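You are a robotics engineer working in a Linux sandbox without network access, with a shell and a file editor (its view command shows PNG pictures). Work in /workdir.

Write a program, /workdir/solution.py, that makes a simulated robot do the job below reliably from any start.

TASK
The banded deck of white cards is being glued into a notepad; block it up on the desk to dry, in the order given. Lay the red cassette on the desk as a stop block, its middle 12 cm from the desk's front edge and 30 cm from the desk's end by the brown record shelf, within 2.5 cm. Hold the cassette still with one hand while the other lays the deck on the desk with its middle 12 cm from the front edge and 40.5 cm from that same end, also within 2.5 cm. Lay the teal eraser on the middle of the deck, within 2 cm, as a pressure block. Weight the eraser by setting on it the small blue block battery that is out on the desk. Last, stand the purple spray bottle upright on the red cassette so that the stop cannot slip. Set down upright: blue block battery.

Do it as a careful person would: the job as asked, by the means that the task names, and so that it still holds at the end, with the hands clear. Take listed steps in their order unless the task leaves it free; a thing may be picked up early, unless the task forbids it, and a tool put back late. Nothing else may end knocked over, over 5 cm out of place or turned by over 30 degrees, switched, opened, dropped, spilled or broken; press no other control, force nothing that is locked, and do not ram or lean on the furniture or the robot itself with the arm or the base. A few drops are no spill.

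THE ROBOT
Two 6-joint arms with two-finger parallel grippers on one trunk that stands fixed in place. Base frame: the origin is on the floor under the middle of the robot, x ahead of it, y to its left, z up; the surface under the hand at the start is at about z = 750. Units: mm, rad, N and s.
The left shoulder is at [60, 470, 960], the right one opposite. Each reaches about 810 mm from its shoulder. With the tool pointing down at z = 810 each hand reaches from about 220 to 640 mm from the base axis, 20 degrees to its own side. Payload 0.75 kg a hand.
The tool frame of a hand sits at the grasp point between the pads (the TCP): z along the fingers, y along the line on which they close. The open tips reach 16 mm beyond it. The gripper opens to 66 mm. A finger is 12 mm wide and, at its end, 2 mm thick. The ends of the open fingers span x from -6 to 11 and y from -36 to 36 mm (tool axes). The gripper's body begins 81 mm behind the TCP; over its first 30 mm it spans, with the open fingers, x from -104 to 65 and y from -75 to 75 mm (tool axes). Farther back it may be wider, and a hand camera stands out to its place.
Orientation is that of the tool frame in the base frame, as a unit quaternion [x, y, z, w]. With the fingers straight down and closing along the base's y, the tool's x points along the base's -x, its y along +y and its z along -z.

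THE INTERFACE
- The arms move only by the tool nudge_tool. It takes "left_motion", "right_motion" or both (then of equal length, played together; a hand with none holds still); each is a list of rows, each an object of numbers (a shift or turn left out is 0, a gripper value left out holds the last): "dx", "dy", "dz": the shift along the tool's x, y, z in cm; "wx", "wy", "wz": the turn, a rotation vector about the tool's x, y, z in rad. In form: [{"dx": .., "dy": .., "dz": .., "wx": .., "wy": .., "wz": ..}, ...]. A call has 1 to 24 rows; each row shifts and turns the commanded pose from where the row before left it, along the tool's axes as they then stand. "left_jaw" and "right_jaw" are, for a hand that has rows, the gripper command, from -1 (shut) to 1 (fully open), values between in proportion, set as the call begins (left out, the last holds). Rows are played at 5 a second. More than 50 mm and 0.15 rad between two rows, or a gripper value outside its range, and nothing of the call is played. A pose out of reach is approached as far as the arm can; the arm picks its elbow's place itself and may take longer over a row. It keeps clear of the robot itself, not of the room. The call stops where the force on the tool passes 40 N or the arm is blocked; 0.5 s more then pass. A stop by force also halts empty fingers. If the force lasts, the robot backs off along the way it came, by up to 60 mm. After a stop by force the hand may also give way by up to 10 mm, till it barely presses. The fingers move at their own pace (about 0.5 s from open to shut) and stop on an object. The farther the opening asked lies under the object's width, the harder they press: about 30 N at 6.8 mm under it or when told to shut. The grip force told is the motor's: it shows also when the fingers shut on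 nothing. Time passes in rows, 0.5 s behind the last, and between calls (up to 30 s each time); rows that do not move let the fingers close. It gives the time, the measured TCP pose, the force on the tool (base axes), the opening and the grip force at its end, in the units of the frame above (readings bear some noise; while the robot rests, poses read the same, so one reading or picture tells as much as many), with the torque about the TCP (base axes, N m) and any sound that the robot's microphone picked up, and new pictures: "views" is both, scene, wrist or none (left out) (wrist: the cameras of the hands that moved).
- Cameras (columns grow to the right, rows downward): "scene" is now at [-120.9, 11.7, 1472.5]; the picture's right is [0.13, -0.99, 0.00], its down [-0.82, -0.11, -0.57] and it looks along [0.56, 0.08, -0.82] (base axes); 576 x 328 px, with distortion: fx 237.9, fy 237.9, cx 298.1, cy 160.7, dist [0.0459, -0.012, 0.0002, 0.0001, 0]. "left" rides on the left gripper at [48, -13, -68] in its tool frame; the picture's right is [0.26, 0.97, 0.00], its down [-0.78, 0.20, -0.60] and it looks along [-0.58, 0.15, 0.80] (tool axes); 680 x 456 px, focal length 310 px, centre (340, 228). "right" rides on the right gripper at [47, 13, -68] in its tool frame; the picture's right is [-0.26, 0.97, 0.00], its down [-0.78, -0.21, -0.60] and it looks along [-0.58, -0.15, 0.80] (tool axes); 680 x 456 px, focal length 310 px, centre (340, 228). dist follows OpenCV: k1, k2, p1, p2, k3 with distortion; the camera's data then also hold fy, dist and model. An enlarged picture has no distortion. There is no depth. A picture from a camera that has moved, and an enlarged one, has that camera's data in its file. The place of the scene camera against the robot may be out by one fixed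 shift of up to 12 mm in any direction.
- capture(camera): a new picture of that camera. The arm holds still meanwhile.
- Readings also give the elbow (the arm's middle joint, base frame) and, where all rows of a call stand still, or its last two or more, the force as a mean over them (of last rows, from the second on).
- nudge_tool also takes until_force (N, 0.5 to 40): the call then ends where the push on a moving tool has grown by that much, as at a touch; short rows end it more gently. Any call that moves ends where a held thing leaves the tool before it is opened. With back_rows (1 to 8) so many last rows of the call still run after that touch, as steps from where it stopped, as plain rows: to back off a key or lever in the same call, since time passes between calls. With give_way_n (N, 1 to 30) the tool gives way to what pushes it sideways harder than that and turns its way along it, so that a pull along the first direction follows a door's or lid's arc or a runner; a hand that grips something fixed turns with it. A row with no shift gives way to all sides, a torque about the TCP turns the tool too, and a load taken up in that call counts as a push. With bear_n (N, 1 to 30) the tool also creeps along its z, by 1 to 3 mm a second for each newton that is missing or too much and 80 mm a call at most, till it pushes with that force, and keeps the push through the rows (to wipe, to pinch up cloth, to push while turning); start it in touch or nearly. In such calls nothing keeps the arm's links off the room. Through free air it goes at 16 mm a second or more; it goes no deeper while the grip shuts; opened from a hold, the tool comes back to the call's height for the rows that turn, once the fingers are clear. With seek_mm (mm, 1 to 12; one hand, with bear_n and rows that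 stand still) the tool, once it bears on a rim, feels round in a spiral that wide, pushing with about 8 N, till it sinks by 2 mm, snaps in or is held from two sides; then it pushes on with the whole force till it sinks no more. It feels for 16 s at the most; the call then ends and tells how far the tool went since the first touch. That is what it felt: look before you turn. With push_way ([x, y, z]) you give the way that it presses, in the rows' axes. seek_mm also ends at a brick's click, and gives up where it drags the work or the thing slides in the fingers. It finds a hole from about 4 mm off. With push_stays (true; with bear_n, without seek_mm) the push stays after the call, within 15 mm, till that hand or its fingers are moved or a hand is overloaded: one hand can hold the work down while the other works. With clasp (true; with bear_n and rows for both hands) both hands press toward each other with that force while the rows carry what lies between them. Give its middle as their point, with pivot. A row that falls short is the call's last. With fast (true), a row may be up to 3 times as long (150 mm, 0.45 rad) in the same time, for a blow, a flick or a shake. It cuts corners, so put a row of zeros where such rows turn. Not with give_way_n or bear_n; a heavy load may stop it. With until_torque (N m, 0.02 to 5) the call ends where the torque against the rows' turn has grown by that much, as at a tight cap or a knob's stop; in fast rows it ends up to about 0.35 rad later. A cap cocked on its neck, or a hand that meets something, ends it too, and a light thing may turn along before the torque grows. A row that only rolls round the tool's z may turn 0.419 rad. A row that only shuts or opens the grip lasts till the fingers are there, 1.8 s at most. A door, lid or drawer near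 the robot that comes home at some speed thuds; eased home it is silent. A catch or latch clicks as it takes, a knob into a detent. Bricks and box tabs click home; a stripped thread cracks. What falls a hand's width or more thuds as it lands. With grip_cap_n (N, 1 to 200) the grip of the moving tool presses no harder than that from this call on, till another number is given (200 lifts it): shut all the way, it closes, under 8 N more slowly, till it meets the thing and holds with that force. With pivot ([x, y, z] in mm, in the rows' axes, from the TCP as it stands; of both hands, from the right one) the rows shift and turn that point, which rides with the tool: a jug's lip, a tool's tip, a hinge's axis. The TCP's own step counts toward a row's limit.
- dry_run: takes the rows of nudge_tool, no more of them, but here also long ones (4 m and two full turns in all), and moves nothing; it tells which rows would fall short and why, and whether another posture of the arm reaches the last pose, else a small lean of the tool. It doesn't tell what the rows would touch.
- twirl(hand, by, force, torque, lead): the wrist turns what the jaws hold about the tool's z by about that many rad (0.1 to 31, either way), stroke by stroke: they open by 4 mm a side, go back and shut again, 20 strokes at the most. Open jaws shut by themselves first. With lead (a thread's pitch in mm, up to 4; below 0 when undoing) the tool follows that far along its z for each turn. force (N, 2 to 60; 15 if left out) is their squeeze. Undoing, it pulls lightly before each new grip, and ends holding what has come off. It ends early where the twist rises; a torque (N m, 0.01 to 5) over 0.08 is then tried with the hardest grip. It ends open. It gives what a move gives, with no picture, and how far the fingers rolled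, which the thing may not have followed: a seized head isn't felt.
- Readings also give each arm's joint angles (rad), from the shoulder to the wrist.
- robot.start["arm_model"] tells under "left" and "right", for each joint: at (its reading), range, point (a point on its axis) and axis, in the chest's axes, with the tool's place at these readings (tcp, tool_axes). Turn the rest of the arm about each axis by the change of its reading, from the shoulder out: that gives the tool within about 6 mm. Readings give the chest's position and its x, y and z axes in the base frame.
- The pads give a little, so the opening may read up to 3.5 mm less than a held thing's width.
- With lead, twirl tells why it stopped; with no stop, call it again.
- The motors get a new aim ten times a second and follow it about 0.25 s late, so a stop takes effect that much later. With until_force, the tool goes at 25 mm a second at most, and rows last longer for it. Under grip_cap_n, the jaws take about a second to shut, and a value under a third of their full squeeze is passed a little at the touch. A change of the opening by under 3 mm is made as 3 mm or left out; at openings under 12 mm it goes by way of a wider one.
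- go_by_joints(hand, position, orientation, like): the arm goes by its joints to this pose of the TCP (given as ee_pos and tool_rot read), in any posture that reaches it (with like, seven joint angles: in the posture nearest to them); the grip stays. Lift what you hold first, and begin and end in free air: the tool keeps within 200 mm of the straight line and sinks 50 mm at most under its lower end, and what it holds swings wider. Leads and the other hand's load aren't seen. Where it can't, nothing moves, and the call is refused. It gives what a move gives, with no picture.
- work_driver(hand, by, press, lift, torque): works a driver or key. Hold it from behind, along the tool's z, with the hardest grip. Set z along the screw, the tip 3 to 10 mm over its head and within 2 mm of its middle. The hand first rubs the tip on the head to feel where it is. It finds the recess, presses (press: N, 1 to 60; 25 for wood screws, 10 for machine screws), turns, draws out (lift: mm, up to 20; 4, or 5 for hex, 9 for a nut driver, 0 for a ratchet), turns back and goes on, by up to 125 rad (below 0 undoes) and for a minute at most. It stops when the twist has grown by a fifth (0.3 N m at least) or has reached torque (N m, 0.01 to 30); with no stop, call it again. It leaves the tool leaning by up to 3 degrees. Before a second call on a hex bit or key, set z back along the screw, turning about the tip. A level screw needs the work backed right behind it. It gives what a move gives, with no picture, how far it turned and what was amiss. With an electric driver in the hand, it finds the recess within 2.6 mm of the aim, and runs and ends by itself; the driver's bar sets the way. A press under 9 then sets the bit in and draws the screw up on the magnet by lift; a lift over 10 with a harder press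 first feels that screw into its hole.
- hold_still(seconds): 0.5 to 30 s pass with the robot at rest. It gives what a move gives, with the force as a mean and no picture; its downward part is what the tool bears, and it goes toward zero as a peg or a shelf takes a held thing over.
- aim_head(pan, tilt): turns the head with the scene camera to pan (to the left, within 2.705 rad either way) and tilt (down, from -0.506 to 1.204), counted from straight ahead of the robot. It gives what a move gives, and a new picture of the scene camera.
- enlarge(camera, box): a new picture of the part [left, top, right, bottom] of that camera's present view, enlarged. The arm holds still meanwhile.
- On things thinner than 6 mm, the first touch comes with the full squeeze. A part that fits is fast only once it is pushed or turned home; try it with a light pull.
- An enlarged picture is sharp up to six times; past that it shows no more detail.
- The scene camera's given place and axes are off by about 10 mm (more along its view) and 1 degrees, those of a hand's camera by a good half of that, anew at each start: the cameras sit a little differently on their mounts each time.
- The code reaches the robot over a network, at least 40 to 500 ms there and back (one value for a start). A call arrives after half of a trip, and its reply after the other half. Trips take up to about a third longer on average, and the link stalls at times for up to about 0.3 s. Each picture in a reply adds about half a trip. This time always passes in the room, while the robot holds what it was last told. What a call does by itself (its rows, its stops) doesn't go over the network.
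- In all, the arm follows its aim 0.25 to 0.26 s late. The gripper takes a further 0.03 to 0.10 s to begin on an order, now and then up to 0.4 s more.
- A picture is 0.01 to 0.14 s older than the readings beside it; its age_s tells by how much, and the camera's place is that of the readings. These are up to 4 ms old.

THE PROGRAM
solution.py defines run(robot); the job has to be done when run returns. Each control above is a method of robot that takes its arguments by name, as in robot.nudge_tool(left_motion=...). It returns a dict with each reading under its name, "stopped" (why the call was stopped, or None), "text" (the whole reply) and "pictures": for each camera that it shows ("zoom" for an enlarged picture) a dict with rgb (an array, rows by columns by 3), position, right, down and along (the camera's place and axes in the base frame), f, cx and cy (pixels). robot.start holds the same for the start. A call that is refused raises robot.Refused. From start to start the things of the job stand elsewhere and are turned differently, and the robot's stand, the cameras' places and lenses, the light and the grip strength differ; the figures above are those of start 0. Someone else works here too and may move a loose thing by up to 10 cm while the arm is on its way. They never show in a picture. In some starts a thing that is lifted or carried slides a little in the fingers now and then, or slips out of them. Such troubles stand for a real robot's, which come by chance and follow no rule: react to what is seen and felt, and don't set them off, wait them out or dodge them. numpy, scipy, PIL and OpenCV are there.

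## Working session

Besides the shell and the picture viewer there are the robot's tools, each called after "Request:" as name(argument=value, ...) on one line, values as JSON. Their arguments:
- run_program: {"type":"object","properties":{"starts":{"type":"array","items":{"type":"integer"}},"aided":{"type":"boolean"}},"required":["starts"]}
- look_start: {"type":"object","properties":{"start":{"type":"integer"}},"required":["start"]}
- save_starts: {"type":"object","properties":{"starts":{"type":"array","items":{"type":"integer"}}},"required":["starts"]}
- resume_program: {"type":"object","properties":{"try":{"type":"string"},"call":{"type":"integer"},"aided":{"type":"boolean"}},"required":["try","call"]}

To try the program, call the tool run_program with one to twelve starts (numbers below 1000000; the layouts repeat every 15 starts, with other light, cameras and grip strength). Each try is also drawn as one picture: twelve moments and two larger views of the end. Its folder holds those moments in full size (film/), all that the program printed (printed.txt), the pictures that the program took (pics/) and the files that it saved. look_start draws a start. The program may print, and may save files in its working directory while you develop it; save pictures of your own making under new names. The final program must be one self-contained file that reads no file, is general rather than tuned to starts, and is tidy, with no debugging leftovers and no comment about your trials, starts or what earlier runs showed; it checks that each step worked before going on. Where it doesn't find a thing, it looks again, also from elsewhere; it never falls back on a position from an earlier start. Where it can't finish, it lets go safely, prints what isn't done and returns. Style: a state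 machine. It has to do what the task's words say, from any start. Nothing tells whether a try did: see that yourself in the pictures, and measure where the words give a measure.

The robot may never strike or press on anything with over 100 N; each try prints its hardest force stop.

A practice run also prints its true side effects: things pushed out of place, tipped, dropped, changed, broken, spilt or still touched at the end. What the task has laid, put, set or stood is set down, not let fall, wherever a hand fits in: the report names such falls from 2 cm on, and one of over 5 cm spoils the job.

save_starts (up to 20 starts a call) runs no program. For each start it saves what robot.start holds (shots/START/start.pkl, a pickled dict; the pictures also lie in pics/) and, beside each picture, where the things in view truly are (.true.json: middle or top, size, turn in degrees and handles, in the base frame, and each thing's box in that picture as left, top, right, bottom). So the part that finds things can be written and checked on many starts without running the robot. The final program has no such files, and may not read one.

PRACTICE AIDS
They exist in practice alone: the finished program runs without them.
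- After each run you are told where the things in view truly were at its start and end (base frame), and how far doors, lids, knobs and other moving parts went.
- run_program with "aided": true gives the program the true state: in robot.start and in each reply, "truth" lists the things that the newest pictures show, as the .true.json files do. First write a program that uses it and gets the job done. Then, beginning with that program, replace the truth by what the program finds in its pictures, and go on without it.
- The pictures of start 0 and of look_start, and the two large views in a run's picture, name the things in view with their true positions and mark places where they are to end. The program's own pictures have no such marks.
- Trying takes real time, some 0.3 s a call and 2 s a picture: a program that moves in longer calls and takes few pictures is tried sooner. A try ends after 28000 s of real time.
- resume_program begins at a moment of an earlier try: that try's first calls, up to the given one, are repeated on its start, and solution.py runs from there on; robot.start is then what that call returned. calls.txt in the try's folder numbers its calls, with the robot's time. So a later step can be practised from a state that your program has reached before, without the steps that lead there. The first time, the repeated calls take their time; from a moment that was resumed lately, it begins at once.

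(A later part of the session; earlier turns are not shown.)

View /workdir/view/w.png

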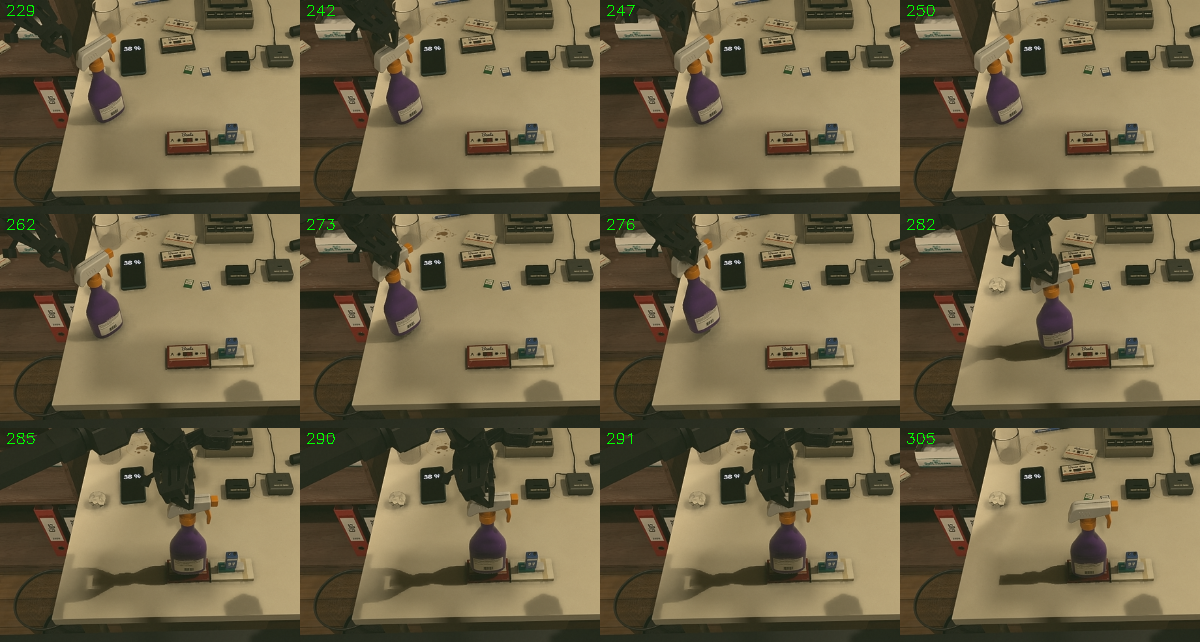

